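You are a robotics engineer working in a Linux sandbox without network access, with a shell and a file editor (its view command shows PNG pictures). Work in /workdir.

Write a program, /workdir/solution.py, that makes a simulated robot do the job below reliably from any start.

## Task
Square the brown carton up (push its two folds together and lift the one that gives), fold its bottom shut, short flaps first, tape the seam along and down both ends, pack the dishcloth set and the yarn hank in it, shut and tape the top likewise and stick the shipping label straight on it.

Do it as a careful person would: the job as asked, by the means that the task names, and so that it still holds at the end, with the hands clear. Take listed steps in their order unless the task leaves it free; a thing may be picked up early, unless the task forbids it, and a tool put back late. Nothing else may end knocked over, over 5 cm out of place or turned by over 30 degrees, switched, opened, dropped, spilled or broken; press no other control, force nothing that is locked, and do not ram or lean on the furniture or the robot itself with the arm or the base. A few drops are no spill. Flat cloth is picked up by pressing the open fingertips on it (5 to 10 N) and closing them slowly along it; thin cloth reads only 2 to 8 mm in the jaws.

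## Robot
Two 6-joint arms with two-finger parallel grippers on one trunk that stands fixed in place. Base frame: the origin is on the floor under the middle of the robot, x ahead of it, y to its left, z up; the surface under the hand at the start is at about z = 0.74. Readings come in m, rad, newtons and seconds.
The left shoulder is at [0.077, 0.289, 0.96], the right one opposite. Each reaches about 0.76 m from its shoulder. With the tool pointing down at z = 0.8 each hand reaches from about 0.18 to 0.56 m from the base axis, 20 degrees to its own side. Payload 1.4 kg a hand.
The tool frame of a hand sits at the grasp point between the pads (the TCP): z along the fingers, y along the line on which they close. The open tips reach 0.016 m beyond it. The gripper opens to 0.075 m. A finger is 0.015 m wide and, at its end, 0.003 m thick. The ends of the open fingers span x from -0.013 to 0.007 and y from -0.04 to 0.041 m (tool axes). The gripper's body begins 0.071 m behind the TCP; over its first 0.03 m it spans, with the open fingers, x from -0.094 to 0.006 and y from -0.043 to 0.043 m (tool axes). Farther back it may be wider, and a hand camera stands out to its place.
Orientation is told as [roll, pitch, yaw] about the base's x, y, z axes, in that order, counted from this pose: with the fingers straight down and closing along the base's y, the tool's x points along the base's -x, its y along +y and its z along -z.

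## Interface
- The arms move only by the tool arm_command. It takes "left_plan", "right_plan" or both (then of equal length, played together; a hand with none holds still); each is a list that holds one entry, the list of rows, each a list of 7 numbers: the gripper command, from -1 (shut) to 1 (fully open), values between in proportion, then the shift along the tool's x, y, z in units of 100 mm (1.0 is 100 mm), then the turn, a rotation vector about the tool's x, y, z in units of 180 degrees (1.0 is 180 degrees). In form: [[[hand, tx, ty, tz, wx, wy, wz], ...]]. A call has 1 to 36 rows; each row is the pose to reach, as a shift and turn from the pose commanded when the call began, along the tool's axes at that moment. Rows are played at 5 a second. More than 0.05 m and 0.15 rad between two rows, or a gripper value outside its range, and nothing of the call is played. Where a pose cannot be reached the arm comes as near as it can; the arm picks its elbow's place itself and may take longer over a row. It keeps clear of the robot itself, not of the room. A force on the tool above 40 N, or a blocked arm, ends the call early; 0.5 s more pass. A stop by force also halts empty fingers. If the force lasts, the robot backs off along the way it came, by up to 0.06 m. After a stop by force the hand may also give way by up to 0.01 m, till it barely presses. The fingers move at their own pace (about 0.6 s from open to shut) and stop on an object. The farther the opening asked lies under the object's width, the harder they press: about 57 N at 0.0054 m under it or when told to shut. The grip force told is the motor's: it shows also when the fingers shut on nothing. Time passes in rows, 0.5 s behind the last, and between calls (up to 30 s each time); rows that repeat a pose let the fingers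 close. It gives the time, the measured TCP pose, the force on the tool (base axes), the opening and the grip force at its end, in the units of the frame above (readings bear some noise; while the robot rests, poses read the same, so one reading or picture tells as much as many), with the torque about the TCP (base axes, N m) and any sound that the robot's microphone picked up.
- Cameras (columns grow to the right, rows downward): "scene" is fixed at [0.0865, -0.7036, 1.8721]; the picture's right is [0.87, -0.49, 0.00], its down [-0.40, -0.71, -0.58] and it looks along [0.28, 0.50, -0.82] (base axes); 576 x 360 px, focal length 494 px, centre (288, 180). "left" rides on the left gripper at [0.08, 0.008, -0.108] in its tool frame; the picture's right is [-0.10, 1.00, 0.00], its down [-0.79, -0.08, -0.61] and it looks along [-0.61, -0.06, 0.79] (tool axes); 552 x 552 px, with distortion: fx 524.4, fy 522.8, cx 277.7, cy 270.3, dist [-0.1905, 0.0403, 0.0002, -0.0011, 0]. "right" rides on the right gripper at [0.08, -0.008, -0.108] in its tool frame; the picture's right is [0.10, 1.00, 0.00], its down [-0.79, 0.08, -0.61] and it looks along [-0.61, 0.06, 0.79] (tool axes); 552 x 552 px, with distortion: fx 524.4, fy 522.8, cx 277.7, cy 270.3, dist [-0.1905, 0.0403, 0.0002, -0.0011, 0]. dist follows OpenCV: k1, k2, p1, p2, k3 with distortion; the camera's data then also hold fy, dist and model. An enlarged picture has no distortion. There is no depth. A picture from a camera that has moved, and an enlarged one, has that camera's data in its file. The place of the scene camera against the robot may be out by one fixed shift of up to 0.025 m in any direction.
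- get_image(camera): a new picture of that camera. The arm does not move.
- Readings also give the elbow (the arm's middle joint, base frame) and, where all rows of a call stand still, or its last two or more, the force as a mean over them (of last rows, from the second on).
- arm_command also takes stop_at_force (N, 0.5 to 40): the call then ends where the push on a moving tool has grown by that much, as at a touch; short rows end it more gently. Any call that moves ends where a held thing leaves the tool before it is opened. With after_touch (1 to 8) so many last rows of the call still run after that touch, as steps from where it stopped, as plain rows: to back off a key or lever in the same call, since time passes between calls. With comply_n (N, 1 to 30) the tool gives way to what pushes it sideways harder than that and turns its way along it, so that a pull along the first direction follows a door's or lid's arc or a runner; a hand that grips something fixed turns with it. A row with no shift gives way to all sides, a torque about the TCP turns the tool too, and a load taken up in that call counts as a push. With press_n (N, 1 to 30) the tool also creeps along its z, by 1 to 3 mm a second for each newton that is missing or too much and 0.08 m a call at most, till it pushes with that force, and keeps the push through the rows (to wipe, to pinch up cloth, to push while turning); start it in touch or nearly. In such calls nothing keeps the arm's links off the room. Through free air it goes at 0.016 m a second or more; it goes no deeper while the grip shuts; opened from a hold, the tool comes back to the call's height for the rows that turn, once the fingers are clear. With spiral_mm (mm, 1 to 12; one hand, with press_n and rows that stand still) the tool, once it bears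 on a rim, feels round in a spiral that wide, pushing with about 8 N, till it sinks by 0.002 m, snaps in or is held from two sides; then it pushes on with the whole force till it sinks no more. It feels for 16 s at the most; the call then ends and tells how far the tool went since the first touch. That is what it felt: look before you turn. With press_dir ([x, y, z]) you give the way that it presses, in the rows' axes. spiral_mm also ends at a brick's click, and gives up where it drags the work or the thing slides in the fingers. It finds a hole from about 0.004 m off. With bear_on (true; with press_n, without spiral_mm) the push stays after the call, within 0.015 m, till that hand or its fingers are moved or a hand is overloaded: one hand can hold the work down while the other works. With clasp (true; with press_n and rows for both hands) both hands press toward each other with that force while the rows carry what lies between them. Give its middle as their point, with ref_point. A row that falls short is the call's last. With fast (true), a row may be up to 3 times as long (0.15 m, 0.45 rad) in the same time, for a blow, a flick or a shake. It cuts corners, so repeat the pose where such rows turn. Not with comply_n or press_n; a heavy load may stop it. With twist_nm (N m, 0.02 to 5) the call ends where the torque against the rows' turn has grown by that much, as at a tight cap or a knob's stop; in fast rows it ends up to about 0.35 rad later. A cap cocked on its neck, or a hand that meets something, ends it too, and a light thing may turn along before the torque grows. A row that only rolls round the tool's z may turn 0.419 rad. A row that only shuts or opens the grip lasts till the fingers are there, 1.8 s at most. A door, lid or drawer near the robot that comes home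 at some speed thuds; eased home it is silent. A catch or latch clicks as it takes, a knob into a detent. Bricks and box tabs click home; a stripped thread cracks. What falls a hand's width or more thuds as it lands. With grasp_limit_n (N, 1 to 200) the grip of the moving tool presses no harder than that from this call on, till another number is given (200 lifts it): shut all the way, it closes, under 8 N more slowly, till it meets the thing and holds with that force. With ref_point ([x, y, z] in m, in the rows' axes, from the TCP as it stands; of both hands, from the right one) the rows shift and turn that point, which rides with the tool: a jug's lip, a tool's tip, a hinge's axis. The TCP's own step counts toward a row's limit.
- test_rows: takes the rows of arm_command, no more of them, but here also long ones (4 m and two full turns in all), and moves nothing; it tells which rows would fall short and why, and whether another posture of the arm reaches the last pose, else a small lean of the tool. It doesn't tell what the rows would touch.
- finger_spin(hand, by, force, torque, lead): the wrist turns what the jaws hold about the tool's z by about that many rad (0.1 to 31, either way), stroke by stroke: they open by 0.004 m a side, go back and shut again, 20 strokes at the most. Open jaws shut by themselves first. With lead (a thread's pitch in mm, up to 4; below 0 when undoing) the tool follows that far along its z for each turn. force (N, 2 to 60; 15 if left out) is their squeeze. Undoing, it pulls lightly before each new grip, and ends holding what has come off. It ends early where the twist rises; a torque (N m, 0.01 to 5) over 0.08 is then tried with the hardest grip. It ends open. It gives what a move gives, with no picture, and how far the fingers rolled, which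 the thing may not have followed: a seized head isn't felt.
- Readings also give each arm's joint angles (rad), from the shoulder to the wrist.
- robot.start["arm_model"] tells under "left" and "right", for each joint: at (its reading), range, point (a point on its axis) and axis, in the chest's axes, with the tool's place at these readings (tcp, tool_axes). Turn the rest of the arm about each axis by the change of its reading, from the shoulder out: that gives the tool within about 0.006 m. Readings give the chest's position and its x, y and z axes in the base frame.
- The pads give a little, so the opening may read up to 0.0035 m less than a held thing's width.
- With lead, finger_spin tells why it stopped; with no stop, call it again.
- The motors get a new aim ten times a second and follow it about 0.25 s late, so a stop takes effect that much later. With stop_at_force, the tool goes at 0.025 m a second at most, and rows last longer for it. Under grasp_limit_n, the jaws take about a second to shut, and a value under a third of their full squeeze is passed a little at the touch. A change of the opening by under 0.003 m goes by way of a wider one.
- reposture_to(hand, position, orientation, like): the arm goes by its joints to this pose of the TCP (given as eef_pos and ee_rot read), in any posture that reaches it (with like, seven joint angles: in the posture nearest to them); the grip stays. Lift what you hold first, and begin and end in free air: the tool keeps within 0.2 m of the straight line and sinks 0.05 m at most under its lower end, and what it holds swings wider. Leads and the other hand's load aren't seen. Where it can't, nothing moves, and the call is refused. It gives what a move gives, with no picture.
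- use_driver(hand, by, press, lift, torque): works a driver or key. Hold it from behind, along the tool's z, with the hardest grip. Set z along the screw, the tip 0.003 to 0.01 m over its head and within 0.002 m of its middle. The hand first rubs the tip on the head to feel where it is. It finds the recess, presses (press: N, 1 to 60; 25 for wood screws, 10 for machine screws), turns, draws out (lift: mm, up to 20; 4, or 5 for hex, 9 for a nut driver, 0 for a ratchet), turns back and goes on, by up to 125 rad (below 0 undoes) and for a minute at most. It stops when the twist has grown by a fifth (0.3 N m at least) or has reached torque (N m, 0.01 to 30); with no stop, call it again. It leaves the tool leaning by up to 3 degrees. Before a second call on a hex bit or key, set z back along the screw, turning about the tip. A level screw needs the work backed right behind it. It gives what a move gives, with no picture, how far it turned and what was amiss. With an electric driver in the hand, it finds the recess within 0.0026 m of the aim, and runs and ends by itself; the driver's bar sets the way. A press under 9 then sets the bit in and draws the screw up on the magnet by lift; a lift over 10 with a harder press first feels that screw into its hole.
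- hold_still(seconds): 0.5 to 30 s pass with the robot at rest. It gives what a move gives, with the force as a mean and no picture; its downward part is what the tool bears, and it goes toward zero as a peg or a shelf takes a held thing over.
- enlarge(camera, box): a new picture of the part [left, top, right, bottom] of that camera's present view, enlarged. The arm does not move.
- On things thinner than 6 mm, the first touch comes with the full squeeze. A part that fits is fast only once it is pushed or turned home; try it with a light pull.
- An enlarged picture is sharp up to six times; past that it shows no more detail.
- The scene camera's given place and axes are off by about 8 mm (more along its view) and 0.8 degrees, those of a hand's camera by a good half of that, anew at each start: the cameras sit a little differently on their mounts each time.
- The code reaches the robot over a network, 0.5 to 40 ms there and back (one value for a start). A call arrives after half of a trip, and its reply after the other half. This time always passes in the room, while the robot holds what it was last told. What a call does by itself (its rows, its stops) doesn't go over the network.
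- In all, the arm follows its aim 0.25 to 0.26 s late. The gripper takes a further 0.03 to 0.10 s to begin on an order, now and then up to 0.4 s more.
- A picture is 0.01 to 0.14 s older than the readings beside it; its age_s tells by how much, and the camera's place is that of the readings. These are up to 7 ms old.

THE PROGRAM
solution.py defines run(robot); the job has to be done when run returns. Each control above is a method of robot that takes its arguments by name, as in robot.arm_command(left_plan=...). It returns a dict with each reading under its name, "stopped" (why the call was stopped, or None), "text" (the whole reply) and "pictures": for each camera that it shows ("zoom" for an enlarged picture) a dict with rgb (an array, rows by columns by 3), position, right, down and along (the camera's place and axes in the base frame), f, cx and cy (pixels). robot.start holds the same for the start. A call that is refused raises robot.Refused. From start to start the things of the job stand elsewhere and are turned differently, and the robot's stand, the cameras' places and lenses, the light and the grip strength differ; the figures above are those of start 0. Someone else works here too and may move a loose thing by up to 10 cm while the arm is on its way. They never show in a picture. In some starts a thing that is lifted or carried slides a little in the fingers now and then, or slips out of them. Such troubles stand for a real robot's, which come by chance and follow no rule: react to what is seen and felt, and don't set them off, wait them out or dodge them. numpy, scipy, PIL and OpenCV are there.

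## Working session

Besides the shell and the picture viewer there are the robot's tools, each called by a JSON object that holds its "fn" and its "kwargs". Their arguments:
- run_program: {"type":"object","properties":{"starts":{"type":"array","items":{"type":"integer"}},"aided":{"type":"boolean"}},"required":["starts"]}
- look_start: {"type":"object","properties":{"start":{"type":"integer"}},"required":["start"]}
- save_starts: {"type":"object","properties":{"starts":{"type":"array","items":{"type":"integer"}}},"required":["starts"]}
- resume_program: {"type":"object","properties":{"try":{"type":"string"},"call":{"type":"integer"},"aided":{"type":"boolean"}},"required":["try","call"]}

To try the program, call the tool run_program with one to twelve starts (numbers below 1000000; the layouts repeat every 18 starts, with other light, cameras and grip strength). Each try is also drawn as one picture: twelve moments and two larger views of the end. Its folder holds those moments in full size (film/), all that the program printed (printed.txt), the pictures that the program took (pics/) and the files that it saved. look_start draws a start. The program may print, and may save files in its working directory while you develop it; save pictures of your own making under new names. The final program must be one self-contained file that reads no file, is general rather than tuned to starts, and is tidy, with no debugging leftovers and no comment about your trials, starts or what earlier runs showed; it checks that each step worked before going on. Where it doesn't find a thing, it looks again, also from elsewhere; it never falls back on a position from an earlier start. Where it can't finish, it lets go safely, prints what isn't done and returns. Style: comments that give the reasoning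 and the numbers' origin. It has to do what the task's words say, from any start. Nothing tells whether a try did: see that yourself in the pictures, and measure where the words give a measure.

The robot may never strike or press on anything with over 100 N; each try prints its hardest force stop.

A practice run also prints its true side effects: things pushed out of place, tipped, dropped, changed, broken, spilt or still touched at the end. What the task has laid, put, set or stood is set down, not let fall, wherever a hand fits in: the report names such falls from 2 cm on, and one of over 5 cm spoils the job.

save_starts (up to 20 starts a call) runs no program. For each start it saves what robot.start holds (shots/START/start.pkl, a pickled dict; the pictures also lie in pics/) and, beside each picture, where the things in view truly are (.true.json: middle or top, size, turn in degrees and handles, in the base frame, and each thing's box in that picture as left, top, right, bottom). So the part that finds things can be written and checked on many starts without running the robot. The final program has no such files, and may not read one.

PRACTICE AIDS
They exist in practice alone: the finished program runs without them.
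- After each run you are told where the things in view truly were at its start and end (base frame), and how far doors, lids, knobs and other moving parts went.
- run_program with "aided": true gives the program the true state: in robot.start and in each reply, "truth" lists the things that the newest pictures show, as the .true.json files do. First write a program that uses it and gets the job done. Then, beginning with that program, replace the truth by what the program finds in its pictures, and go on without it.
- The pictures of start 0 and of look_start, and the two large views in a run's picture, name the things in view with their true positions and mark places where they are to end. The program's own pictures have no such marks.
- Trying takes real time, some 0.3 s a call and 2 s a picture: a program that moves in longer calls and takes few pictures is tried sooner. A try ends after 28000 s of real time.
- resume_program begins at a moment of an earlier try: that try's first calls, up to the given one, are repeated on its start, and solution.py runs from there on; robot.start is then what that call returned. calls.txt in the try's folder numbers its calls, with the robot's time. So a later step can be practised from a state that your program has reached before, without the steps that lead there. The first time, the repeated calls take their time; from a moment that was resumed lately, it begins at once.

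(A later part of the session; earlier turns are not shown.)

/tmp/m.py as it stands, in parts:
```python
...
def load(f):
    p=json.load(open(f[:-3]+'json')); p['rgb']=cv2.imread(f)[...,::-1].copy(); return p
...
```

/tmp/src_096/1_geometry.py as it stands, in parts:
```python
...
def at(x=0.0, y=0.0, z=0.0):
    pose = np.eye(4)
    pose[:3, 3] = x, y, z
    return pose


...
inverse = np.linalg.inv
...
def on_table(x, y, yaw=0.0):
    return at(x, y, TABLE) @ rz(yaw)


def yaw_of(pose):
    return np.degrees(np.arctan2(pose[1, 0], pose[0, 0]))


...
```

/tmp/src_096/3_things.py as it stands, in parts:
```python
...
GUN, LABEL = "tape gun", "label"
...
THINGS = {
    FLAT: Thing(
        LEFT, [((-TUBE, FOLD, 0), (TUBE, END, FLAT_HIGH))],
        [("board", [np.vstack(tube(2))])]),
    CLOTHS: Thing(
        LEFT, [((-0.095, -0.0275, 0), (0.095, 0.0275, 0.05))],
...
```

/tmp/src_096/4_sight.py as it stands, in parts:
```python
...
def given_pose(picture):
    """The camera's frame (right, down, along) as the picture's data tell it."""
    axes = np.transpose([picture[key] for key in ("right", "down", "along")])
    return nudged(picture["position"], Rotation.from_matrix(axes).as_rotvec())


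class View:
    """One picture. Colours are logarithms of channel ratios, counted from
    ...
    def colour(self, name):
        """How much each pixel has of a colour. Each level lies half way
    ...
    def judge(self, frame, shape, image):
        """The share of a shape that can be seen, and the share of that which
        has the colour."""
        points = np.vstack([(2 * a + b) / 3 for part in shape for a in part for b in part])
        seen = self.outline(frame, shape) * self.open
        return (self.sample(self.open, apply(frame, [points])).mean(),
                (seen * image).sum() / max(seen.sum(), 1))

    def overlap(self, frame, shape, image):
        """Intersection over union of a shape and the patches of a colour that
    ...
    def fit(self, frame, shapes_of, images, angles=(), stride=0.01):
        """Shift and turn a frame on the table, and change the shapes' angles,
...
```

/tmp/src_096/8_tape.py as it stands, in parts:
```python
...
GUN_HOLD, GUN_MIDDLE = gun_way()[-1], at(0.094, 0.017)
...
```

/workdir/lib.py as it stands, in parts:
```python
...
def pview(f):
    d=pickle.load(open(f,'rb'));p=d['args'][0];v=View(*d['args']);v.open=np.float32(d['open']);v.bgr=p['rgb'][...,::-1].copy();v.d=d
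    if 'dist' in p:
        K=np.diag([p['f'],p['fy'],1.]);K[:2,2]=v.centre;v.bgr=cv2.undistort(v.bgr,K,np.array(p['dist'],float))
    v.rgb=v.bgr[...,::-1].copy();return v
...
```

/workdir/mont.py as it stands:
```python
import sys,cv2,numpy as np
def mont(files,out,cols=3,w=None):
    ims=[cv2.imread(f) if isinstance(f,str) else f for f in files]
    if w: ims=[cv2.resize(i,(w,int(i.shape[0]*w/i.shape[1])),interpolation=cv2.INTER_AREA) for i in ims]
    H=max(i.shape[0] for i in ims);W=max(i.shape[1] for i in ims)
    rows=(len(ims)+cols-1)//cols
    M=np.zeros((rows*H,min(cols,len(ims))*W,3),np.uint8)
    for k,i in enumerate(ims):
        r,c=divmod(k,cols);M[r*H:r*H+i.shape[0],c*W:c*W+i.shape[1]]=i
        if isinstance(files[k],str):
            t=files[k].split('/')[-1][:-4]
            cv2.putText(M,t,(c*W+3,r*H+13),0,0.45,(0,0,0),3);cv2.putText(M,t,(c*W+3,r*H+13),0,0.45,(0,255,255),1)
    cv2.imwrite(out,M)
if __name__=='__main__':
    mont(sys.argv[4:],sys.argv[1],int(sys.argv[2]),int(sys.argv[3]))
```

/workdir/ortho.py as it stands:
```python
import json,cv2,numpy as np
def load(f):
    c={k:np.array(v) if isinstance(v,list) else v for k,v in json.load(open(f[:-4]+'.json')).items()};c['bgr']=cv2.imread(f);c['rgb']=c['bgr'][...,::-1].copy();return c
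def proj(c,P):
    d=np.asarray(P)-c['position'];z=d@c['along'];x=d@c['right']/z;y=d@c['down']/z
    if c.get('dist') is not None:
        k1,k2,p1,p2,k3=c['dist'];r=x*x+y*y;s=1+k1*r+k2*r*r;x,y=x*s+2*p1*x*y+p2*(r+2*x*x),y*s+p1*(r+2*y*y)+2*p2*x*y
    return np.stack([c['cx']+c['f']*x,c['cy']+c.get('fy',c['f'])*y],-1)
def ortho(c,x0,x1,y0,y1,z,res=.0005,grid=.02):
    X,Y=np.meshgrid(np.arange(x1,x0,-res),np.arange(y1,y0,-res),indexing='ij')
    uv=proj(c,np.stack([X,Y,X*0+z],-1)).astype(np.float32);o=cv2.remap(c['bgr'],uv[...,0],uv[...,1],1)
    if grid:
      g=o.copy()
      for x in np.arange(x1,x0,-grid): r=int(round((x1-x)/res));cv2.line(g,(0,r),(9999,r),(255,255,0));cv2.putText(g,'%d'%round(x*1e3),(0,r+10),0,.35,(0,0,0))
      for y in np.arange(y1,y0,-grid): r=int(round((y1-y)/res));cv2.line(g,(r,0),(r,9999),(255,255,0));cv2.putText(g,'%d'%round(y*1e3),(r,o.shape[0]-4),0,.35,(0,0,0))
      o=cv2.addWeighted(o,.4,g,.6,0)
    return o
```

```bash
cd /workdir && cat src/4_sight.py | sed -n 1,200p && grep -n -i -B1 -A14 "^def gun\|^ROLL" src/3_things.py | head -90
```

```text
# --------------------------------------------------------------------- sight

def above(values, level, blur=0.03):
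    """0 well below a level, 1 well above it."""
    return np.clip(0.5 + (values - level) / (2 * blur), 0, 1)


def disc(radius):
    size = 2 * max(int(round(radius)), 1) + 1
    return cv2.getStructuringElement(cv2.MORPH_ELLIPSE, (size, size))


def paint(size, outlines):
    """A mask of the convex hulls of these sets of pixel positions."""
    mask = np.zeros(size, np.uint8)
    for pixels in outlines:
        hull = cv2.convexHull(np.int32(16 * np.clip(pixels, -9999, 9999)))
        cv2.fillConvexPoly(mask, hull, 1, shift=4)
    return mask


def given_pose(picture):
    """The camera's frame (right, down, along) as the picture's data tell it."""
    axes = np.transpose([picture[key] for key in ("right", "down", "along")])
    return nudged(picture["position"], Rotation.from_matrix(axes).as_rotvec())


class View:
    """One picture. Colours are logarithms of channel ratios, counted from
    the green table's: that takes out the exposure and the colour cast."""

    def __init__(self, picture, pose, tint):
        rgb = picture["rgb"]
        self.size = rgb.shape[:2]
        self.pose, self.origin, self.axes = pose, pose[:3, 3], pose[:3, :3].T
        self.focal = picture["f"]
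        self.centre = np.array([picture["cx"], picture["cy"]])
        if "dist" in picture:
            lens = np.diag([self.focal, picture["fy"], 1.0])
            lens[:2, 2] = self.centre
            rgb = cv2.undistort(rgb, lens, np.array(picture["dist"], float))
        rgb = cv2.GaussianBlur(rgb.astype(np.float32), (0, 0), 1)
        r, g, b = np.moveaxis(np.log(rgb + 4), -1, 0)
        tones = np.stack([r - g, g - b, g], -1)
        green = (r - g < 0.05) & (abs(2 * g - r - b - 0.25) < 0.11) & (g > 4.2)
        enough = tint is None or green.mean() > 0.08
        self.tint = np.median(tones[green], 0) if enough else tint
        self.red, self.yellow, self.light = np.moveaxis(tones - self.tint, -1, 0)
        self.open = np.ones(self.size, np.float32)  # 0 where something hides it

    def pixels(self, points):
        local = (points - self.origin) @ self.axes.T
        depth = np.maximum(local[..., 2:], 0.02)
        return self.centre + self.focal * local[..., :2] / depth

    def scale(self, point):
        """Pixels to the metre at a point."""
        return self.focal / max((point - self.origin) @ self.axes[2], 0.02)

    def hide(self, balls):
        for ball in balls:
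            place = np.clip(self.pixels(ball[:3]), -9999, 9999)
            radius = (ball[3] + 0.012) * self.scale(ball[:3])
            cv2.circle(self.open, tuple(map(int, place)), int(radius), 0, -1)

    def colour(self, name):
        """How much each pixel has of a colour. Each level lies half way
        between that colour and its nearest neighbour in the scene."""
        red, yellow, light = self.red, self.yellow, self.light
        green = yellow - red  # shade and the light's warmth leave this alone
        grey = above(-green, 0.08) * above(-red, -0.24) * above(yellow, -0.42)
        if name == "table":  # the walls are less green and more red
            return above(-abs(green), -0.1) * above(green - red, -0.14) * above(light, -0.85)
        if name == "board":
            return above(red + yellow, 0.22) * above(red, 0.13) * above(green, -0.3)
        if name == "ink":  # darker than all round it, in strokes under 4 mm wide
            found = above(self.closed(light, 0.004) - light, 0.16, 0.05)
            return self.closed(found, 0.012)
        if name == "red":  # each patch is filled out, since its middle may gleam
            found = np.uint8((green < -0.5) & (red + yellow > 0.25))
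            return np.float32(paint(self.size, cv2.findContours(
                found, cv2.RETR_EXTERNAL, cv2.CHAIN_APPROX_SIMPLE)[0]))
        if name == "purple":
            return above(-yellow, 0.36, 0.06) * above(red, 0.16)
        if name == "black":
            return grey * above(-light, 0.05, 0.1)
        # The dishcloth box is a bluer green than the table, or glaring, and
        # has a lime and a blue wheel printed on it.
        lit = above(light, -1.3, 0.1)
        lime = above(green, 0.22) * above(-red, -0.05) * above(yellow, 0.1) * lit
        blue = above(-red, 0.12) * above(-yellow, 0.2) * lit
        mint = (above(-yellow, 0.04, 0.02) * above(-red, -0.04, 0.02)
                * above(green, -0.2) * above(light, -0.5, 0.1))
        glare = above(light + self.tint[2], 5.52, 0.01)
        printed = {"white": grey * above(light, 0.0, 0.1), "lime": lime, "blue": blue,
                   "mint": np.max([lime, blue, mint, glare], 0)}
        # Print is closed over: its strokes and gaps are under 12 mm wide.
        return self.closed(printed[name], 0.012)

    def closed(self, image, width):
        """An image with its dips filled that are under a width, on the table."""
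        depth = (TABLE - self.origin[2]) / min(self.axes[2, 2], -0.5)
        radius = np.clip(width / 2 * self.focal / depth, 3, 14)
        return cv2.morphologyEx(np.float32(image), cv2.MORPH_CLOSE, disc(radius))

    def sample(self, image, points, unseen=0.0):
        """An image's values where a grid of points is seen."""
        pixels = np.float32(self.pixels(points))
        values, seen = (cv2.remap(np.asarray(layer, np.float32), pixels, None,
                                  cv2.INTER_LINEAR) for layer in (image, self.open))
        return values * seen + unseen * (1 - seen)

    def marks(self, sheet):
        """The printed marks on a sheet (a frame's y-z plane): where their rays
        meet it, and what they look like. The sheet is first mapped flat at
        1 mm a pixel, so that they look alike from everywhere."""
        ys, zs = np.arange(-0.28, 0.28, 0.001), np.arange(-0.03, 0.35, 0.001)
        grid = apply(sheet, corners((0,), ys, zs)).reshape(len(ys), len(zs), 3)
        flat = np.uint8(np.clip(160 + 110 * self.sample(self.light, grid), 0, 255))
        # Faint marks count too: the scene camera may show none of the bold print.
        found, looks = cv2.SIFT_create(1500, contrastThreshold=0.01).detectAndCompute(flat, None)
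        places = [(0, ys[0] + mark.pt[1] / 1000, zs[0] + mark.pt[0] / 1000)
                  for mark in found]
        return np.reshape(places, (-1, 3)), looks if found else np.zeros((0, 128), np.float32)

    def outline(self, frame, shape):
        return paint(self.size, [self.pixels(apply(frame, p)) for p in shape])

    def judge(self, frame, shape, image):
        """The share of a shape that can be seen, and the share of that which
        has the colour."""
        points = np.vstack([(2 * a + b) / 3 for part in shape for a in part for b in part])
        seen = self.outline(frame, shape) * self.open
        return (self.sample(self.open, apply(frame, [points])).mean(),
                (seen * image).sum() / max(seen.sum(), 1))

    def overlap(self, frame, shape, image):
        """Intersection over union of a shape and the patches of a colour that
        it touches, as far as 0.03 m round it."""
        inside = self.outline(frame, shape) > 0
        _, labels = cv2.connectedComponents(np.uint8(image > 0.5))
        patches = np.isin(labels, labels[inside]) & (labels > 0)
        outside = cv2.distanceTransform(np.uint8(~inside), cv2.DIST_L2, 3)
        near = outside < 0.03 * self.scale(frame[:3, 3])
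        counted = near & (self.open > 0) & (patches | (self.light > -0.9))
        both, either = inside & patches & counted, (inside | patches) & counted
        return both.sum() / max(either.sum(), 1)

    def fit(self, frame, shapes_of, images, angles=(), stride=0.01):
        """Shift and turn a frame on the table, and change the shapes' angles,
        till each shape covers the most of its colour and the least else. Nearly
        black pixels (fingers, deep shade) count neither way."""
        lit = above(self.light, -0.9, 0.2)
        worths = [np.float32((image - (1 - image) * lit) * self.open).ravel() for image in images]

        def unpack(x):
            moved = frame @ at(*x[:2] * stride) @ rz(400 * stride * x[2])
            return moved, np.add(angles, 10 * x[3:])

        def cost(x):
            moved, bent = unpack(x)
            return -sum(worth @ self.outline(moved, shape).ravel()
                        for worth, shape in zip(worths, shapes_of(*bent)))

        x = np.zeros(3 + len(angles))
        for size in (1.5, -1.0, 0.4):
            simplex = x + size * np.eye(len(x) + 1, len(x))
            x = minimize(cost, x, method="Nelder-Mead", options={
                "initial_simplex": simplex, "xatol": 0.03, "fatol": 1e9}).x
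        return unpack(x)

    def search(self, thing, middle, reach):
        """The best place for a thing within a reach of a point: its colours
        are mapped as from above, and its plan is tried at every turn."""
        cell = 0.004
        half = int(length(np.array(thing.blocks)[..., :2]).max() / cell) + 5
        steps = cell * np.arange(-half - int(reach / cell), half + int(reach / cell) + 1)
        maps = []
        for name, shape in thing.looks:
            height = TABLE + np.vstack(shape)[:, 2].mean()
            grid = np.stack(np.broadcast_arrays(
                middle[0] + steps, middle[1] + steps[:, None], height), -1)
            maps.append(self.sample(self.colour(name), grid, unseen=0.2))
        best = -np.inf, None
        for yaw in range(0, thing.symmetry, 8):
            score = 0
            for plan, (_, shape) in zip(maps, thing.looks):
                inner = paint((2 * half + 1,) * 2, [
                    half + apply(rz(yaw), part)[:, :2] / cell for part in shape])
                rim = cv2.dilate(inner, disc(5)) - cv2.dilate(inner, disc(1))
                stencil = np.float32(inner / inner.sum() - 0.6 * rim / rim.sum())
                score = score + cv2.matchTemplate(plan, stencil, cv2.TM_CCORR)
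            _, top, _, (i, j) = cv2.minMaxLoc(score)
            if top > best[0]:
                best = top, on_table(middle[0] + steps[i + half],
                                     middle[1] + steps[j + half], yaw)
        return best[1]

    def find(self, name, middle, reach):
        """A thing's frame, or None if it does not show near a point."""
65-# The gun lies on its side plate; its x runs from the handle's middle to the nose.
66:ROLLER, ROLLER_RADIUS = (0.235, -0.0335, 0.029), 0.012
67:ROLL, ROLL_RADIUS = (0.13, 0.0255, 0.029), 0.054
68-# The label's half sizes and height. Its x runs from its free edge into the
69-# feeder, whose dark top shows on its other three sides.
70-LABEL_LONG, LABEL_BROAD, LABEL_HIGH = 0.057, 0.038, 0.075
71-FLAT_HIGH = 0.0125  # the flat carton's upper face
72-FOLD = -LONG / 2 - BROAD - 0.004  # the flat carton's right fold
73-
74-THINGS = {
75-    FLAT: Thing(
76-        LEFT, [((-TUBE, FOLD, 0), (TUBE, END, FLAT_HIGH))],
77-        [("board", [np.vstack(tube(2))])]),
78-    CLOTHS: Thing(
79-        LEFT, [((-0.095, -0.0275, 0), (0.095, 0.0275, 0.05))],
80-        [("lime", [drum(0.03, 0, 0.018, (0.05,))]),
81-         ("blue", [corners((0.052, 0.066), (-0.016, 0.016), (0.05,))]),
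```

```bash
cd /workdir && grep -n -A22 "def look\b\|def look(\|def find_again\|def locate\|def note(" src/5_bench.py | head -130; cat runs/096_start141/pics/494_right.json | head -c 700; ls *.py /tmp/*.py | tr '\n' ' '
```

```text
111:    def note(self, name, frame):
112-        self.place[name] = frame
113-        self.arms.room[name] = [Block(frame, *box) for box in THINGS[name].blocks]
114-
115-    # ---- pictures
116-
117-    def _view(self, camera, picture):
118-        carrier, mounted = given_pose(picture), self.mounts[camera]
119-        if camera in SIDE:
120-            tool = self.arms.corrected(camera, carrier @ inverse(mounted))
121-            pose = tool @ mounted @ self.askew[camera]
122-        else:
123-            pose = mounted @ self.askew[camera] @ inverse(mounted) @ carrier
124-        view = View(picture, pose, self.tint[camera])
125-        self.tint[camera] = view.tint
126-        return view
127-
128:    def look(self, camera):
129-        picture = self.robot.get_image(camera=camera)["pictures"][camera]
130-        return self._view(camera, picture)
131-
132-    def zoom(self, point, span):
133-        """The scene camera's picture of a span round a point, with the robot
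134-        marked as hiding what is behind it."""
135-        rows, columns = self.scene.size
136-        full = np.array([columns, rows]) / 2
137-        half = full * min(span * self.scene.scale(point) / rows, 1)
138-        middle = np.clip(self.scene.pixels(point), half, 2 * full - half)
139-        box = np.r_[middle - half, middle + half].astype(int).tolist()
140-        picture = self.robot.enlarge(camera="scene", box=box)["pictures"]["zoom"]
141-        view = self._view("scene", picture)
142-        view.open -= view.outline(at(-0.015), [BEAM.points(2)])
143-        for hand in SIDE:
144-            view.hide(self.arms.bulk(hand))
145-        return view
146-
147-    def hidden(self, balls, points):
148-        """The share of some points that balls hide from the scene camera."""
149-        rays = points - self.scene.origin
150-        rays /= length(rays)[:, None]
--
175:    def locate(self, name, hands=SIDE):
176-        """Find a thing anywhere on the table: with the scene camera if it
177-        shows there, else with the camera of the hand on its side."""
178-        side = SIDE[THINGS[name].hand]
179-        middle = np.array([0.45, 0.0 if name == FLAT else 0.3 * side, TABLE])
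180-        self.stand_back(Block(at(*middle), (-0.3, -0.3, 0), (0.3, 0.3, 0.05)).points(7), hands)
181-        frame = self.zoom(middle, 0.8).find(name, middle, 0.4)
182-        if frame is not None and name != FLAT:
183-            self.stand_back(Block(frame, (-0.12, -0.12, 0), (0.12, 0.12, 0.05)).points(5), hands)
184-            frame = self.zoom(frame[:3, 3], 0.35).find(name, frame[:3, 3], 0.1)
185-        spots = list(middle + corners((-0.1, 0.1), side * np.r_[0, 0.15, -0.2], (0,)))
186-        while frame is None and spots:
187-            spot = spots.pop(0)
188-            frame = self.peer(THINGS[name].hand, spot).find(name, spot, 0.2)
189-        if frame is None:
190-            raise Setback(f"the {name} was not found")
191-        self.note(name, frame)
192-
193:    def find_again(self, name):
194-        """Look for a thing round its last place first, with one arm only."""
195-        hand, point = THINGS[name].hand, self.arms.room[name][-1].points(2).mean(0)
196-        frame = self.peer(hand, point).find(name, self.place[name][:3, 3], 0.14)
197-        if frame is None:
198-            self.locate(name, [hand])
199-        else:
200-            self.note(name, frame)
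201-
202-    @property
203-    def carton(self):
204-        return self.place[FLAT]
205-
206-    def note_carton(self, frame, shape):
207-        points = np.vstack(shape)
208-        self.place[FLAT], self.shape = frame, shape
209-        self.arms.room[FLAT] = [Block(frame, points.min(0), points.max(0))]
210-
211-    def carton_view(self, hands=SIDE):
212-        """The scene camera's picture of the carton, past arms drawn in."""
213-        points = self.arms.room[FLAT][0].points(4)
214-        self.stand_back(points, hands)
215-        view = self.zoom(points.mean(0), 0.5)
{"position": [0.5002, -0.4048, 0.9537], "right": [-0.9485, -0.2915, 0.124], "down": [-0.2134, 0.8774, 0.4297], "along": [-0.2341, 0.3811, -0.8944], "f": 524.4, "cx": 277.7, "cy": 270.3, "fy": 522.8, "dist": [-0.1905, 0.0403, 0.0002, -0.0011, 0], "model": "radial", "age_s": 0.031}/tmp/a1.py /tmp/b.py /tmp/b1.py /tmp/b2.py /tmp/b3.py /tmp/c.py /tmp/c1.py /tmp/c2.py /tmp/chroma.py /tmp/dish.py /tmp/e.py /tmp/f.py /tmp/f2.py /tmp/fitm.py /tmp/k.py /tmp/lay.py /tmp/m.py /tmp/m1.py /tmp/m2.py /tmp/m3.py /tmp/m4.py /tmp/mv.py /tmp/r.py /tmp/r1.py /tmp/reg.py /tmp/s1.py /tmp/sfm.py /tmp/snd.py /tmp/solution_084.py /tmp/solution_089.py /tmp/solution_090.py /tmp/solution_096.py /tmp/t.py /tmp/t1.py /tmp/t2.py /tmp/t3.py /tmp/t4.py /tmp/t5.py /tmp/t6.py /tmp/t7.py /tmp/t8.py /tmp/t9.py /tmp/x1.py /tmp/x2.py /tmp/x3.py /tmp/x4.py /tmp/x5.py build.py dev.py dry.py dry2.py dry_extra.py dry_patch.py ed.py feat.py lib.py m1.py m2.py m3.py m4.py m5.py m6.py mont.py ortho.py solution.py spare.py t_d.py t_g.py t_lab.py t_m.py t_pk.py t_s.py t_v.py t_w.py t_w2.py t_w3.py xb.py 
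```

```bash
cd /workdir && sed -n 199,260p src/4_sight.py; sed -n 50,64p src/3_things.py; sed -n 82,105p src/3_things.py; cat /tmp/t9.py | head -30; ls runs | wc -l; du -sh runs; ls -d runs/09* | tr '\n' ' ' | cut -c1-1500
```

```text
    def find(self, name, middle, reach):
        """A thing's frame, or None if it does not show near a point."""
        return self.settle(name, self.search(THINGS[name], middle, reach))

    def settle(self, name, frame):
        """A thing's exact frame from a rough one, or None if it is not there."""
        def refined(frame):
            frame, _ = self.fit(frame, lambda: shapes, images, stride=0.005)
            if name == CLOTHS:  # an end of it is often out of the picture
                return self.centre_on(frame, name)
            return self._by_slots(frame) if name == FLAT else frame

        def odds(frame):
            """One look has to be plain, and together they must not be poor."""
            seen, match = np.transpose([self.judge(frame, *look) for look in looks])
            match = match[seen > 0.3]
            return (match.max(initial=0) > 0.5) * np.prod((match + 0.1) / 0.4)

        looks = [(shape, self.colour(colour)) for colour, shape in THINGS[name].looks]
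        shapes, images = zip(*looks[:THINGS[name].sharp])
        turns = (0, 180) if name == CLOTHS else (0,)  # its sides' print runs the other way
        frame = max((refined(frame @ rz(turn)) for turn in turns), key=odds)
        return frame if odds(frame) > 1 else None

    def centre_on(self, frame, name):
        """Shift an item along its length till its first look fits best. Where
        deep shade hides that colour, it is left where it is believed to be."""
        colour, shape = THINGS[name].looks[0]
        image = self.colour(colour)
        shifted = [frame @ at(x) for x in sorted(np.arange(-20, 21) * 0.002, key=abs)]
        masks = [self.outline(place, shape) * self.open for place in shifted]
        area, found = np.transpose([(mask.sum() + 1, (mask * image).sum()) for mask in masks])
        share = (found / area).max()
        return shifted[np.argmax(found - 0.42 * share * area) if share > 0.3 else 0]

    def _by_slots(self, frame):
        """The flat carton's outline fits both ways round. The dark slots
        between its flaps tell which: they are nearer to the left fold."""
        def darkest(frame):
            xs = np.r_[-0.115:-0.06:12j, 0.06:0.115:12j]
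            ys = LONG / 2 - BROAD + np.linspace(-0.015, 0.015, 21)
            points = apply(frame, corners(xs, ys, (0.012,))).reshape(24, 21, 3)
            light = self.sample(self.light, points)
            return np.mean(light.min(1) - np.median(light, 1))
        return min(frame, frame @ at(y=-BROAD) @ rz(180), key=darkest)


                     for a in angles for z in heights])


@dataclass
class Thing:
    """Something that lies on the table, in a frame on the table."""
    hand: str  # the hand on whose side it is kept
    blocks: tuple  # boxes round it, each as two corners
    looks: tuple  # (colour, shape) pairs
    symmetry: int = 360  # the turn after which it looks the same
    sharp: int = 1  # so many of the looks, the first ones, place it exactly


FLAT, CLOTHS, YARN = "carton", "dishcloth set", "yarn hank"
GUN, LABEL = "tape gun", "label"
         ("ink", [corners((-0.088, -0.004), (-0.014, 0.014), (0.05,))]),
         ("mint", [corners((-0.095, 0.095), (-0.0275, 0.0275), (0.01, 0.05))])], sharp=4),
    YARN: Thing(
        LEFT, [((-0.094, -0.026, 0), (0.094, 0.026, 0.052))],
        [("purple", [apply(at(z=0.026) @ ry(90), drum(0, 0, 0.022, ends))
                     for ends in ((-0.085, -0.022), (0.022, 0.085))])], 180),
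    GUN: Thing(
        RIGHT, [((-0.06, -0.012, 0), (0.06, 0.012, 0.045)),
                ((0.06, -0.046, 0), (0.247, 0.08, 0.058))],
        [("red", [corners((-0.06, 0.07), (-0.011, 0.011), (0.015, 0.043))]),
         ("red", [drum(*ROLL[:2], 0.036, (0.055,))])]),
    LABEL: Thing(
        RIGHT, [((-0.036, -0.061, 0), (0.086, 0.061, LABEL_HIGH)),
                ((-LABEL_LONG, -LABEL_BROAD, 0.07), (0, LABEL_BROAD, LABEL_HIGH))],
        [("white", [corners((-LABEL_LONG, LABEL_LONG),
                            (-LABEL_BROAD, LABEL_BROAD), (LABEL_HIGH,))]),
         ("black", [corners(xs, ys, (LABEL_HIGH,)) for xs, ys in (
             ((-0.025, 0.08), (0.043, 0.056)), ((-0.025, 0.08), (-0.056, -0.043)),
             ((0.062, 0.08), (-0.05, 0.05)))])]),
}


import sys;sys.path.insert(0,'/workdir')
from lib import *
for f in sorted(sum([glob.glob(g) for g in sys.argv[1:]],[])):
    v=pview(f);name=v.d['extra'][0]
    if name not in (CLOTHS,YARN): continue
    F=v.d['frames'][0];t=v.d['truth'][name];G=v.centre_on(F,name)
    print(f[5:24],name[:4],'true',(1000*apply(inverse(F),t['centre'])).round(),'seen',round(1000*(inverse(F)@G)[0,3]),*[np.round(v.judge(G,s,v.colour(c)),2) for c,s in THINGS[name].looks])
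279
18G	runs
runs/090_start117 runs/090_start121 runs/090_start122 runs/090_start123 runs/090_start124 runs/090_start125 runs/090_start126 runs/090_start127 runs/090_start128 runs/090_start129 runs/090_start130 runs/090_start131 runs/091_start128 runs/092_start128 runs/093_start122 runs/093_start125 runs/093_start126 runs/093_start128 runs/093_start129 runs/093_start130 runs/094_start130 runs/095_start113 runs/095_start126 runs/095_start130 runs/095_start132 runs/095_start133 runs/095_start134 runs/096_start135 runs/096_start136 runs/096_start137 runs/096_start138 runs/096_start139 runs/096_start140 runs/096_start141 runs/096_start142 runs/096_start143 runs/096_start144 runs/096_start145 runs/096_start146 
```

```bash
cd /workdir && cat lib.py | head -50; ls runs/095_start134 | grep -v "^dbg_\|^ck" | head -20; ls runs/095_start134 | grep "^dbg_" | sed 's/dbg_[0-9]*_//' | sort | uniq -c; df -h /workdir | tail -1
```

```text
"""dev: import the program's parts"""
import glob,json,pickle,os,sys
os.chdir('/workdir')
exec(''.join(open(f).read() for f in sorted(glob.glob('src/[0-9]_*.py'))))
from ortho import load
from mont import mont
np.set_printoptions(precision=3,suppress=True,linewidth=200)
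def view(f,off=0,tint=None):
    p=load(f);v=View(p,np.zeros(3)+off,tint);v.bgr=p['bgr']
    if 'dist' in p:
        K=np.diag([p['f'],p['fy'],1.]);K[:2,2]=v.centre;v.bgr=cv2.undistort(v.bgr,K,p['dist'])
    return v
def draw(v,frame,shape,col=(0,255,255)):
    for p in shape: cv2.polylines(v.bgr,[cv2.convexHull(np.int32(np.clip(v.pixels(apply(frame,p)),-9999,9999)))],True,col,1)
def xy(f): return None if f is None else (round(float(f[0,3]),3),round(float(f[1,3]),3),round(float(yaw_of(f)),1))
def truth0(n):
    T={}
    for k in('scene','left','right'):
        for t in json.load(open(f'shots/{n}/pics/000_{k}.true.json'))['things']:T[t['name']]=t
    return T
def true_frame(T,thing):
    k={'carton':'brown carton','tape gun':'red tape gun','label':'shipping label'}.get(thing.name,thing.name)
    if k not in T: return None
    t=T[k]
    if thing.name=='tape gun': return on_table(*t['handles'][0][:2],t['yaw'])
    return on_table(*t['centre'][:2],t['yaw']+(90 if thing.name in('carton','label') else 0))
def pview(f):
    d=pickle.load(open(f,'rb'));p=d['args'][0];v=View(*d['args']);v.open=np.float32(d['open']);v.bgr=p['rgb'][...,::-1].copy();v.d=d
    if 'dist' in p:
        K=np.diag([p['f'],p['fy'],1.]);K[:2,2]=v.centre;v.bgr=cv2.undistort(v.bgr,K,np.array(p['dist'],float))
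    v.rgb=v.bgr[...,::-1].copy();return v
def dbg(*a,**k): pass
snap=true=dbg
def loadck(f):
    import zlib,base64,io
    class U(pickle.Unpickler):
        def persistent_load(s,k): return None if k=='robot' else globals()[k]
    n,i,blob=pickle.loads(zlib.decompress(base64.b64decode(open(f).read())));job=U(io.BytesIO(blob)).load()
    L=pickle.load(open(os.path.dirname(f)+'/log.pkl','rb'));job.arms.reply=[r for m,_,_,r in L if m<=n and 'left_eef_pos' in r][-1];job.n=n
    return job
cal.pkl
calls.txt
film
film.png
log.pkl
out.txt
pics
printed.txt
solution.py
     30 carton.jpg
     30 carton.pkl
      4 find_cart.jpg
      4 find_cart.pkl
      4 find_dish.jpg
      4 find_dish.pkl
      3 find_labe.jpg
      3 find_labe.pkl
      6 find_tape.jpg
      6 find_tape.pkl
      5 find_yarn.jpg
      5 find_yarn.pkl
      2 gun.jpg
      2 gun.pkl
      1 held.jpg
      1 held.pkl
     14 inhand.jpg
     14 inhand.pkl
      1 label.jpg
      1 label.pkl
      2 packed.jpg
      2 packed.pkl
      2 table.jpg
      2 table.pkl
      4 tape.jpg
      4 tape.pkl
/dev/vda        252G   20G   62G  24% /
```

```bash
cd /workdir && cat > /tmp/g1.py <<'E'
import sys;sys.path.insert(0,'/workdir')
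from lib import *
from multiprocessing import Pool
cv2.setNumThreads(1)
def one(f):
    v=pview(f)
    if not len(v.d['frames']) or v.d['frames'][0] is None: return
    F=v.d['frames'][0]
    J=[v.judge(F,s,v.colour(c)) for c,s in THINGS[GUN].looks]
    return f,'dist' in v.d['args'][0],np.ravel(J)
fs=sorted(glob.glob('runs/0[89]*/dbg_*find_tape.pkl'))
print(len(fs))
R=[r for r in Pool(8).map(one,fs) if r]
for hand in (True,False):
    A=np.array([r[2] for r in R if r[1]==hand]);print(hand,len(A));print(np.percentile(A,[0,1,5,50],axis=0))
for r in sorted(R,key=lambda r:min(r[2][1],r[2][3]))[:14]: print(r)
E
nproc; time python3 /tmp/g1.py; grep -n "find_" dev.py | head -5
```

```text
2
194
True 118
[[1.    0.757 0.    0.   ]
 [1.    0.895 0.    0.   ]
 [1.    0.912 0.    0.   ]
 [1.    0.956 0.04  0.612]]
False 66
[[0.484 0.863 0.    0.   ]
 [0.484 0.884 0.    0.   ]
 [0.504 0.905 0.    0.   ]
 [1.    0.947 1.    0.883]]
('runs/081_start74/dbg_103_find_tape.pkl', False, array([0.75 , 0.909, 0.   , 0.   ], dtype=float32))
('runs/081_start74/dbg_104_find_tape.pkl', False, array([0.766, 0.925, 0.   , 0.   ], dtype=float32))
('runs/081_start74/dbg_114_find_tape.pkl', True, array([1.   , 0.905, 0.   , 0.   ], dtype=float32))
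('runs/081_start77/dbg_126_find_tape.pkl', True, array([1.   , 0.989, 0.   , 0.   ], dtype=float32))
('runs/083_start70/dbg_301_find_tape.pkl', True, array([1.   , 0.947, 0.   , 0.   ], dtype=float32))
('runs/083_start86/dbg_305_find_tape.pkl', True, array([1.   , 0.958, 0.   , 0.   ], dtype=float32))
('runs/083_start86/dbg_515_find_tape.pkl', True, array([1.   , 0.964, 0.011, 0.   ], dtype=float32))
('runs/083_start87/dbg_261_find_tape.pkl', True, array([1.   , 0.914, 0.   , 0.   ], dtype=float32))
('runs/083_start87/dbg_274_find_tape.pkl', False, array([0.484, 0.949, 0.   , 0.   ], dtype=float32))
('runs/083_start87/dbg_275_find_tape.pkl', False, array([0.484, 0.958, 0.   , 0.   ], dtype=float32))
('runs/083_start87/dbg_286_find_tape.pkl', True, array([1.   , 0.907, 0.   , 0.   ], dtype=float32))
('runs/083_start87/dbg_316_find_tape.pkl', True, array([1.   , 0.915, 0.   , 0.   ], dtype=float32))
('runs/083_start87/dbg_480_find_tape.pkl', True, array([1.   , 0.914, 0.   , 0.   ], dtype=float32))
('runs/083_start87/dbg_510_find_tape.pkl', True, array([1.   , 0.915, 0.   , 0.   ], dtype=float32))
32:def find_gauge(job):
78:    snap('find_' + name[:4], s, *([(f, l[1]) for l in THINGS[name].looks] if f is not None else []), extra=(name, *a)); return f
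135:            if i == 0: find_gauge(job)
real	0m4.591s
user	0m7.154s
sys	0m1.190s
```

```bash
cd /workdir && sed -n 70,82p dev.py | cut -c1-220; cat > /tmp/g2.py <<'E'
import sys;sys.path.insert(0,'/workdir')
from lib import *
from multiprocessing import Pool
cv2.setNumThreads(1)
H,U=[s for c,s in THINGS[GUN].looks]
def one(f):
    v=pview(f)
    if not len(v.d['frames']) or v.d['frames'][0] is None or 'dist' not in v.d['args'][0]: return
    F=v.d['frames'][0];R=v.d['extra'][1];img=v.colour('red')
    G,_=v.fit(R,lambda:[H+U],[img],stride=0.005)
    t=(v.d.get('truth') or {}).get(GUN)
    e=lambda A,B:np.r_[1000*(inverse(A)@B)[:2,3],yaw_of(inverse(A)@B)]
    T=on_table(*t['handles'][0][:2],t['yaw']) if t else None
    return f,e(F,G),v.overlap(F,H+U,img),v.overlap(G,H+U,img),(e(T,F),e(T,G)) if t else None
fs=sorted(glob.glob('runs/0[789]*/dbg_*find_tape.pkl'))
R=[r for r in Pool(2).map(one,fs) if r];print(len(R))
print(np.percentile([r[1] for r in R],[0,5,50,95,100],axis=0))
print(np.percentile([r[2:4] for r in R],[0,1,5,50],axis=0))
T=np.array([r[4] for r in R if r[4]]);print(len(T));print(T.mean(0),T.std(0),abs(T).max(0),sep='\n')
for r in sorted(R,key=lambda r:r[2])[:6]: print(r)
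for r in sorted(R,key=lambda r:r[3])[:4]: print(r)
E
time python3 /tmp/g2.py
```

```text
@_patch(View, '__init__')
def _(old, s, p, *a):
    old(s, p, *a); s.rgb = p['rgb'].copy(); s.args = (p, np.copy(a[0]), a[1])
    if 'dist' in p:
        K = np.diag([p['f'], p['fy'], 1.]); K[:2, 2] = s.centre; s.rgb = cv2.undistort(s.rgb, K, np.array(p['dist'], float))
@_patch(View, 'settle')
def _(old, s, name, *a):
    f = old(s, name, *a); dbg('find', name, 'hand' if s.size[0] > 400 else 'scene', xy(f), str(true(name))[:75])
    snap('find_' + name[:4], s, *([(f, l[1]) for l in THINGS[name].looks] if f is not None else []), extra=(name, *a)); return f
_warned = set()
@_patch(Arms, '_command')
def _(old, s, hand, pose, push):
    q, m = s.solve(hand, pose)
375
[[-5.537 -2.248 -1.03 ]
 [-4.011 -0.873 -0.223]
 [ 0.016 -0.106  0.067]
 [ 0.963  0.232  0.817]
 [ 2.118  1.904  3.839]]
[[0.806 0.896]
 [0.827 0.91 ]
 [0.855 0.934]
 [0.948 0.957]]
0/tmp/g2.py:19: RuntimeWarning: Mean of empty slice.
  T=np.array([r[4] for r in R if r[4]]);print(len(T));print(T.mean(0),T.std(0),abs(T).max(0),sep='\n')
numpy/_core/_methods.py:144: RuntimeWarning: invalid value encountered in scalar divide
  ret = ret.dtype.type(ret / rcount)
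numpy/_core/_methods.py:222: RuntimeWarning: Degrees of freedom <= 0 for slice
  ret = _var(a, axis=axis, dtype=dtype, out=out, ddof=ddof,
numpy/_core/_methods.py:180: RuntimeWarning: invalid value encountered in divide
  arrmean = um.true_divide(arrmean, div, out=arrmean,
numpy/_core/_methods.py:214: RuntimeWarning: invalid value encountered in scalar divide
  ret = ret.dtype.type(ret / rcount)
Traceback (most recent call last):
  File "/tmp/g2.py", line 19, in <module>
    T=np.array([r[4] for r in R if r[4]]);print(len(T));print(T.mean(0),T.std(0),abs(T).max(0),sep='\n')
                                                                                 ~~~~~~~~~~^^^
ValueError: zero-size array to reduction operation maximum which has no identity

real	0m27.373s
user	0m43.519s
sys	0m3.458s
```

```bash
cd /workdir && cat > /tmp/g3.py <<'E'
import sys;sys.path.insert(0,'/workdir')
from lib import *
from multiprocessing import Pool
cv2.setNumThreads(1)
H,U=[s for c,s in THINGS[GUN].looks]
T=on_table(0.555,-0.428,-71)@inverse(GUN_MIDDLE)
e=lambda A,B:np.r_[1000*(inverse(A)@B)[:2,3],yaw_of(inverse(A)@B)].round()
def one(n):
    p=load(f'runs/096_start141/pics/{n}_right.png');v=View(p,given_pose(p),None);img=v.colour('red');out=[]
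    for x,y in ((0,0),(.03,0),(.06,0.01),(.09,.02),(-.04,0)):
        R=T@at(x,y)
        F,_=v.fit(R,lambda:[H],[img],stride=0.005);G,_=v.fit(R,lambda:[H+U],[img],stride=0.005);K,_=v.fit(R,lambda:[H,U],[img,img],stride=0.005)
        out.append(f'{n} {x} {y} handle {e(T,F)} {v.overlap(F,H+U,img):.2f} union {e(T,G)} {v.overlap(G,H+U,img):.2f} two {e(T,K)} {v.overlap(K,H+U,img):.2f}')
    return '\n'.join(out)
print('\n'.join(Pool(2).map(one,[492,494,496,498,533,556,558])))
E
time python3 /tmp/g3.py
```

```text
492 0 0 handle [ 31.  27. -17.] 0.00 union [ 31.  27. -17.] 0.00 two [ 31.  27. -17.] 0.00
492 0.03 0 handle [45. 13. -3.] 0.00 union [45. 13. -3.] 0.00 two [45. 13. -3.] 0.00
492 0.06 0.01 handle [65. 10.  0.] 0.00 union [65. 10.  0.] 0.00 two [65. 10.  0.] 0.00
492 0.09 0.02 handle [95. 20.  0.] 0.00 union [95. 20.  0.] 0.00 two [95. 20.  0.] 0.00
492 -0.04 0 handle [-18.  35. -14.] 0.00 union [-18.  35. -14.] 0.00 two [-18.  35. -14.] 0.00
494 0 0 handle [-11. -35.   2.] 0.44 union [-11. -35.   2.] 0.44 two [-11. -35.   2.] 0.44
494 0.03 0 handle [  5. -24.  25.] 0.46 union [  5. -24.  25.] 0.46 two [  5. -24.  25.] 0.46
494 0.06 0.01 handle [60.  4. 56.] 0.52 union [60.  4. 56.] 0.52 two [60.  4. 56.] 0.52
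494 0.09 0.02 handle [58.  2. 65.] 0.53 union [58.  2. 65.] 0.53 two [58.  2. 65.] 0.53
494 -0.04 0 handle [-11. -34.   2.] 0.43 union [-11. -34.   2.] 0.43 two [-11. -34.   2.] 0.43
496 0 0 handle [ 17. -31.   4.] 0.44 union [ 17. -31.   4.] 0.44 two [ 17. -31.   4.] 0.44
496 0.03 0 handle [ 17. -31.   5.] 0.43 union [ 17. -31.   5.] 0.43 two [ 17. -31.   5.] 0.43
496 0.06 0.01 handle [ 74. -21.  -5.] 0.41 union [ 74. -21.  -5.] 0.41 two [ 74. -21.  -5.] 0.41
496 0.09 0.02 handle [ 74. -22.  -7.] 0.41 union [ 74. -22.  -7.] 0.41 two [ 74. -22.  -7.] 0.41
496 -0.04 0 handle [ 17. -31.   4.] 0.44 union [ 17. -32.   4.] 0.44 two [ 17. -32.   4.] 0.44
498 0 0 handle [ 11. -30.   4.] 0.36 union [ 23. -30.   3.] 0.39 two [ 23. -30.   3.] 0.39
498 0.03 0 handle [ 14. -26.  10.] 0.33 union [ 23. -30.   3.] 0.39 two [ 23. -30.   3.] 0.39
498 0.06 0.01 handle [ 73. -17.   3.] 0.31 union [ 73. -17.   3.] 0.31 two [ 73. -17.   3.] 0.31
498 0.09 0.02 handle [ 74. -19.  -6.] 0.32 union [ 74. -19.  -6.] 0.32 two [ 74. -19.  -6.] 0.32
498 -0.04 0 handle [ 13. -26.   9.] 0.33 union [ 23. -30.   3.] 0.39 two [ 23. -30.   3.] 0.39
533 0 0 handle [84.  1. 10.] 0.42 union [-12.  -6.  -2.] 0.94 two [-12.  -6.  -2.] 0.94
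533 0.03 0 handle [83.  0. 10.] 0.42 union [-12.  -6.  -2.] 0.94 two [-12.  -6.  -2.] 0.94
533 0.06 0.01 handle [83.  0.  9.] 0.42 union [83.  1. 10.] 0.42 two [83.  1. 10.] 0.42
533 0.09 0.02 handle [83.  1. 11.] 0.42 union [83.  1. 10.] 0.42 two [83.  1. 10.] 0.42
533 -0.04 0 handle [-20.  -5.  -2.] 0.76 union [-12.  -6.  -2.] 0.94 two [-12.  -6.  -2.] 0.94
556 0 0 handle [14. 32. -7.] 0.73 union [12. 32. -3.] 0.88 two [12. 32. -3.] 0.88
556 0.03 0 handle [13. 32. -7.] 0.74 union [13. 32. -3.] 0.88 two [13. 32. -3.] 0.88
556 0.06 0.01 handle [114.  45.  20.] 0.47 union [13. 32. -3.] 0.88 two [13. 32. -3.] 0.88
556 0.09 0.02 handle [115.  45.  21.] 0.47 union [13. 32. -3.] 0.88 two [13. 32. -3.] 0.88
556 -0.04 0 handle [14. 32. -7.] 0.73 union [13. 32. -3.] 0.88 two [13. 32. -3.] 0.88
558 0 0 handle [-11.  14.   4.] 0.47 union [12. 17. -1.] 0.94 two [12. 18. -2.] 0.94
558 0.03 0 handle [97. 32. 23.] 0.25 union [12. 18. -2.] 0.94 two [12. 18. -2.] 0.94
558 0.06 0.01 handle [98. 32. 24.] 0.25 union [12. 17. -2.] 0.94 two [12. 18. -2.] 0.94
558 0.09 0.02 handle [97. 33. 21.] 0.25 union [132.  43. -14.] 0.31 two [132.  43. -14.] 0.31
558 -0.04 0 handle [-11.  12.   5.] 0.46 union [12. 18. -2.] 0.94 two [12. 17. -1.] 0.94
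real	0m4.306s
user	0m7.788s
sys	0m0.135s
```

```bash
cd /workdir && grep -n "def " src/2_arms.py | cut -c1-100 | tr '\n' ';' | tr -s ' ' && awk '/def solve/,/def bulk/' src/2_arms.py | head -40 && awk '/def choose/,0' src/2_arms.py && grep -n -A14 "def peer" src/5_bench.py
```

```text
10:def each(value_of):;28: def __init__(self, robot):;52: def reading(self, hand):;57: def unread(self, hand, joints):;63: def corrected(self, hand, reading):;67: def pose(self, hand):;70: def solve(self, hand, poses):;74: def nearest(self, hand, pose):;87: def adjust(self, hand, zero, shift):;93: def tips(self, hand, frame=at()):;97: def opening(self, hand):;100: def joints(self, hand):;105: def move(self, paths=None, push=None, jaws=None, speed=0.12, dwell=0.0):;128: def _run(self, commands, jolts=1, cuts=6):;153: def lower(self, hand, depth):;162: def back_off(self, hand):;173: def shut(self, hand, force):;179: def _subdivide(start, goal, speed):;190: def _command(self, hand, pose, push):;203: def _play(self, commands, **options):;230: def _anchor(self, hand):;246: def bulk(self, hand, joints=None, opening=None):;255: def gaps(self, hand, joints, opening=None, touching=()):;271: def ease(self, hand, poses, opening=None, touching=()):;282: def choose(self, hand, options, poses_of, opening=None, touching=(),;286: def merit(option):;291: def travel(self, hand, pose, opening=None):;303: def park(self, hand, nuisance):;307: def cost(joints):;318: def _route(self, hand, goal, opening):;325: def rate(waypoints):;    def solve(self, hand, poses):
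        """As joints_of, for the arm as it has been calibrated."""
        return joints_of(hand, inverse(self.shift[hand]) @ poses, self.zero[hand])

    def nearest(self, hand, pose):
        """A pose within the joints' ranges. Where need be, it keeps the fingers'
        place and gives up some of their direction."""
        low = LOWEST + np.maximum(self.zero[hand], 0) + 0.02
        high = HIGHEST + np.minimum(self.zero[hand], 0) - 0.02
        for _ in range(8):
            joints, spare = self.solve(hand, pose)
            if spare > 0.015:
                break
            near = tool_of(hand, np.clip(joints, low, high))
            pose = at(*(pose - near)[:3, 3]) @ near
        return pose

    def adjust(self, hand, zero, shift):
        joints = self.solve(hand, self.aim[hand])[0]
        self.zero[hand] = self.zero[hand] + zero
        self.shift[hand] = self.shift[hand] @ shift
        self.aim[hand] = self.shift[hand] @ tool_of(hand, joints + zero)

    def tips(self, hand, frame=at()):
        """Where the fingers' ends are, in a frame."""
        return apply(inverse(frame) @ self.pose(hand), TIP)

    def opening(self, hand):
        return self.reply[hand + "_gripper_width"]

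    def joints(self, hand):
        return joints_of(hand, self.aim[hand])[0]

    # ---- straight moves

    def move(self, paths=None, push=None, jaws=None, speed=0.12, dwell=0.0):
        """Take hands along poses (as many for one as for the other) while
        their pushes change to the given ones. A hand that moves and is given
        no push ends with none."""
        paths, push, jaws = dict(paths or {}), dict(push or {}), jaws or {}
    def choose(self, hand, options, poses_of, opening=None, touching=(),
               cost=lambda *option: 0.0):
        """The option (a tuple) whose poses come easiest, less their cost. The
        last fifth of the ease counts five times."""
        def merit(option):
            ease = self.ease(hand, poses_of(*option), opening, touching)
            return ease + 4 * min(ease - 0.2, 0) - cost(*option)
        return max(options, key=merit)

    def travel(self, hand, pose, opening=None):
        """Go to a pose through free air, by the joints and round obstacles."""
        if hand in self.unsure:
            self._anchor(hand)
        opening = self.jaws[hand] if opening is None else opening
        goal, other = joints_of(hand, self.nearest(hand, pose))[0], OTHER[hand]
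        if other in self.idle:
            balls = self.bulk(hand, goal)
            self.park(other, lambda bulk: 10 * max(0.1 - gap_between(balls, bulk), 0))
        route = self._route(hand, goal, max(opening, self.jaws[hand]))
        self.move({hand: tool_of(hand, route)}, jaws={hand: opening}, speed=0.22)

    def park(self, hand, nuisance):
        """Leave an arm idle, and draw it in if its bulk is then less of a nuisance."""
        now = self.joints(hand)

        def cost(joints):
            tight = self.gaps(hand, joints).min() < AIR / 2
            return nuisance(self.bulk(hand, joints)) + tight + 0.005 * length(joints - now)

        best = min([now] + [np.array([swing, *bent, np.pi / 2, now[5]])
                            for swing in np.arange(-1.2, 0.7, 0.3) for bent in DRAWN_IN], key=cost)
        idle, self.idle = self.idle | {hand}, set()
        if best is not now:
            self.travel(hand, tool_of(hand, best))
        self.idle = idle

    def _route(self, hand, goal, opening):
        """The straight way if it is clear; else a detour, found by moving two
        waypoints about at random and keeping what improves it."""
        start = self.joints(hand)
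        air = np.minimum(self.gaps(hand, np.array([start, goal]), opening), AIR)
        stride = np.array([0.08, 0.08, 0.08, 0.11, 0.11, 0.11])  # rad a row

        def rate(waypoints):
            stops = [start, *waypoints, goal]
            route = np.vstack([
                np.linspace(a, b, 2 + int(length((b - a) / stride)))[1:]
                for a, b in zip(stops, stops[1:])])
            # Where it is tight at an end, the air asked for grows from there.
            grown = 0.004 * np.arange(len(route))[:, None]
            asked = np.minimum(air[0] + grown, air[1] + grown[::-1])
            lack = np.minimum(asked, AIR) - self.gaps(hand, route, opening)
            lack = max(lack.max() - 0.002, 0)
            way = length(np.diff(stops, axis=0) / stride).sum()
            return 5000 * lack + way, lack, route

        _, lack, route = rate([])
        if not lack:
            return route
        waypoints = np.linspace(start, goal, 4)[1:3]
        best, chance = rate(waypoints), self.chance
        for count in range(600):
            if count > 150 and not best[1]:
                break
            change = chance.normal(size=(chance.integers(1, 3), 6))
            change *= chance.choice([0.1, 0.3, 0.6]) * (chance.random(6) < 0.6)
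            trial = np.clip(waypoints + change, ROAM_LOW, ROAM_HIGH)
            rated = rate(trial)
            if rated[0] < best[0]:
                best, waypoints = rated, trial
        return best[2]


# Detours stay in front of the robot, the only part of the room that is seen.
ROAM_LOW = np.array([-1.3, -0.6, 0.5, -1.45, 0.15, -2.0])
ROAM_HIGH = np.array([1.3, 1.4, 2.8, 1.45, 3.0, 2.0])
DRAWN_IN = (0.0, 1.5, 1.3), (-0.45, 1.8, 1.4), (-0.45, 1.2, 1.3)  # shoulder, elbow, wrist


160:    def peer(self, hand, point):
161-        """A hand's picture of a point, as nearly from above as it can get."""
162-        def pose(lean, spin, distance):
163-            tool = tool_at(*point, heading=bearing(hand, point), lean=lean,
164-                           spin=spin)
165-            # The camera is at (0.08, 0, -0.108) and looks along (-0.61, 0, 0.79).
166-            return tool @ at(0.61 * distance - 0.08, 0, 0.108 - 0.79 * distance)
167-        options = product((0, 15, 30, 45), (0, 45, -45), (0.3, 0.35, 0.4))
168-        best = self.arms.choose(hand, options, pose, WIDE,
169-                                cost=lambda lean, spin, far: abs(spin) / 400 - far)
170-        self.arms.travel(hand, pose(*best), WIDE)
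171-        return self.look(hand)
172-
173-    # ---- finding
174-
```

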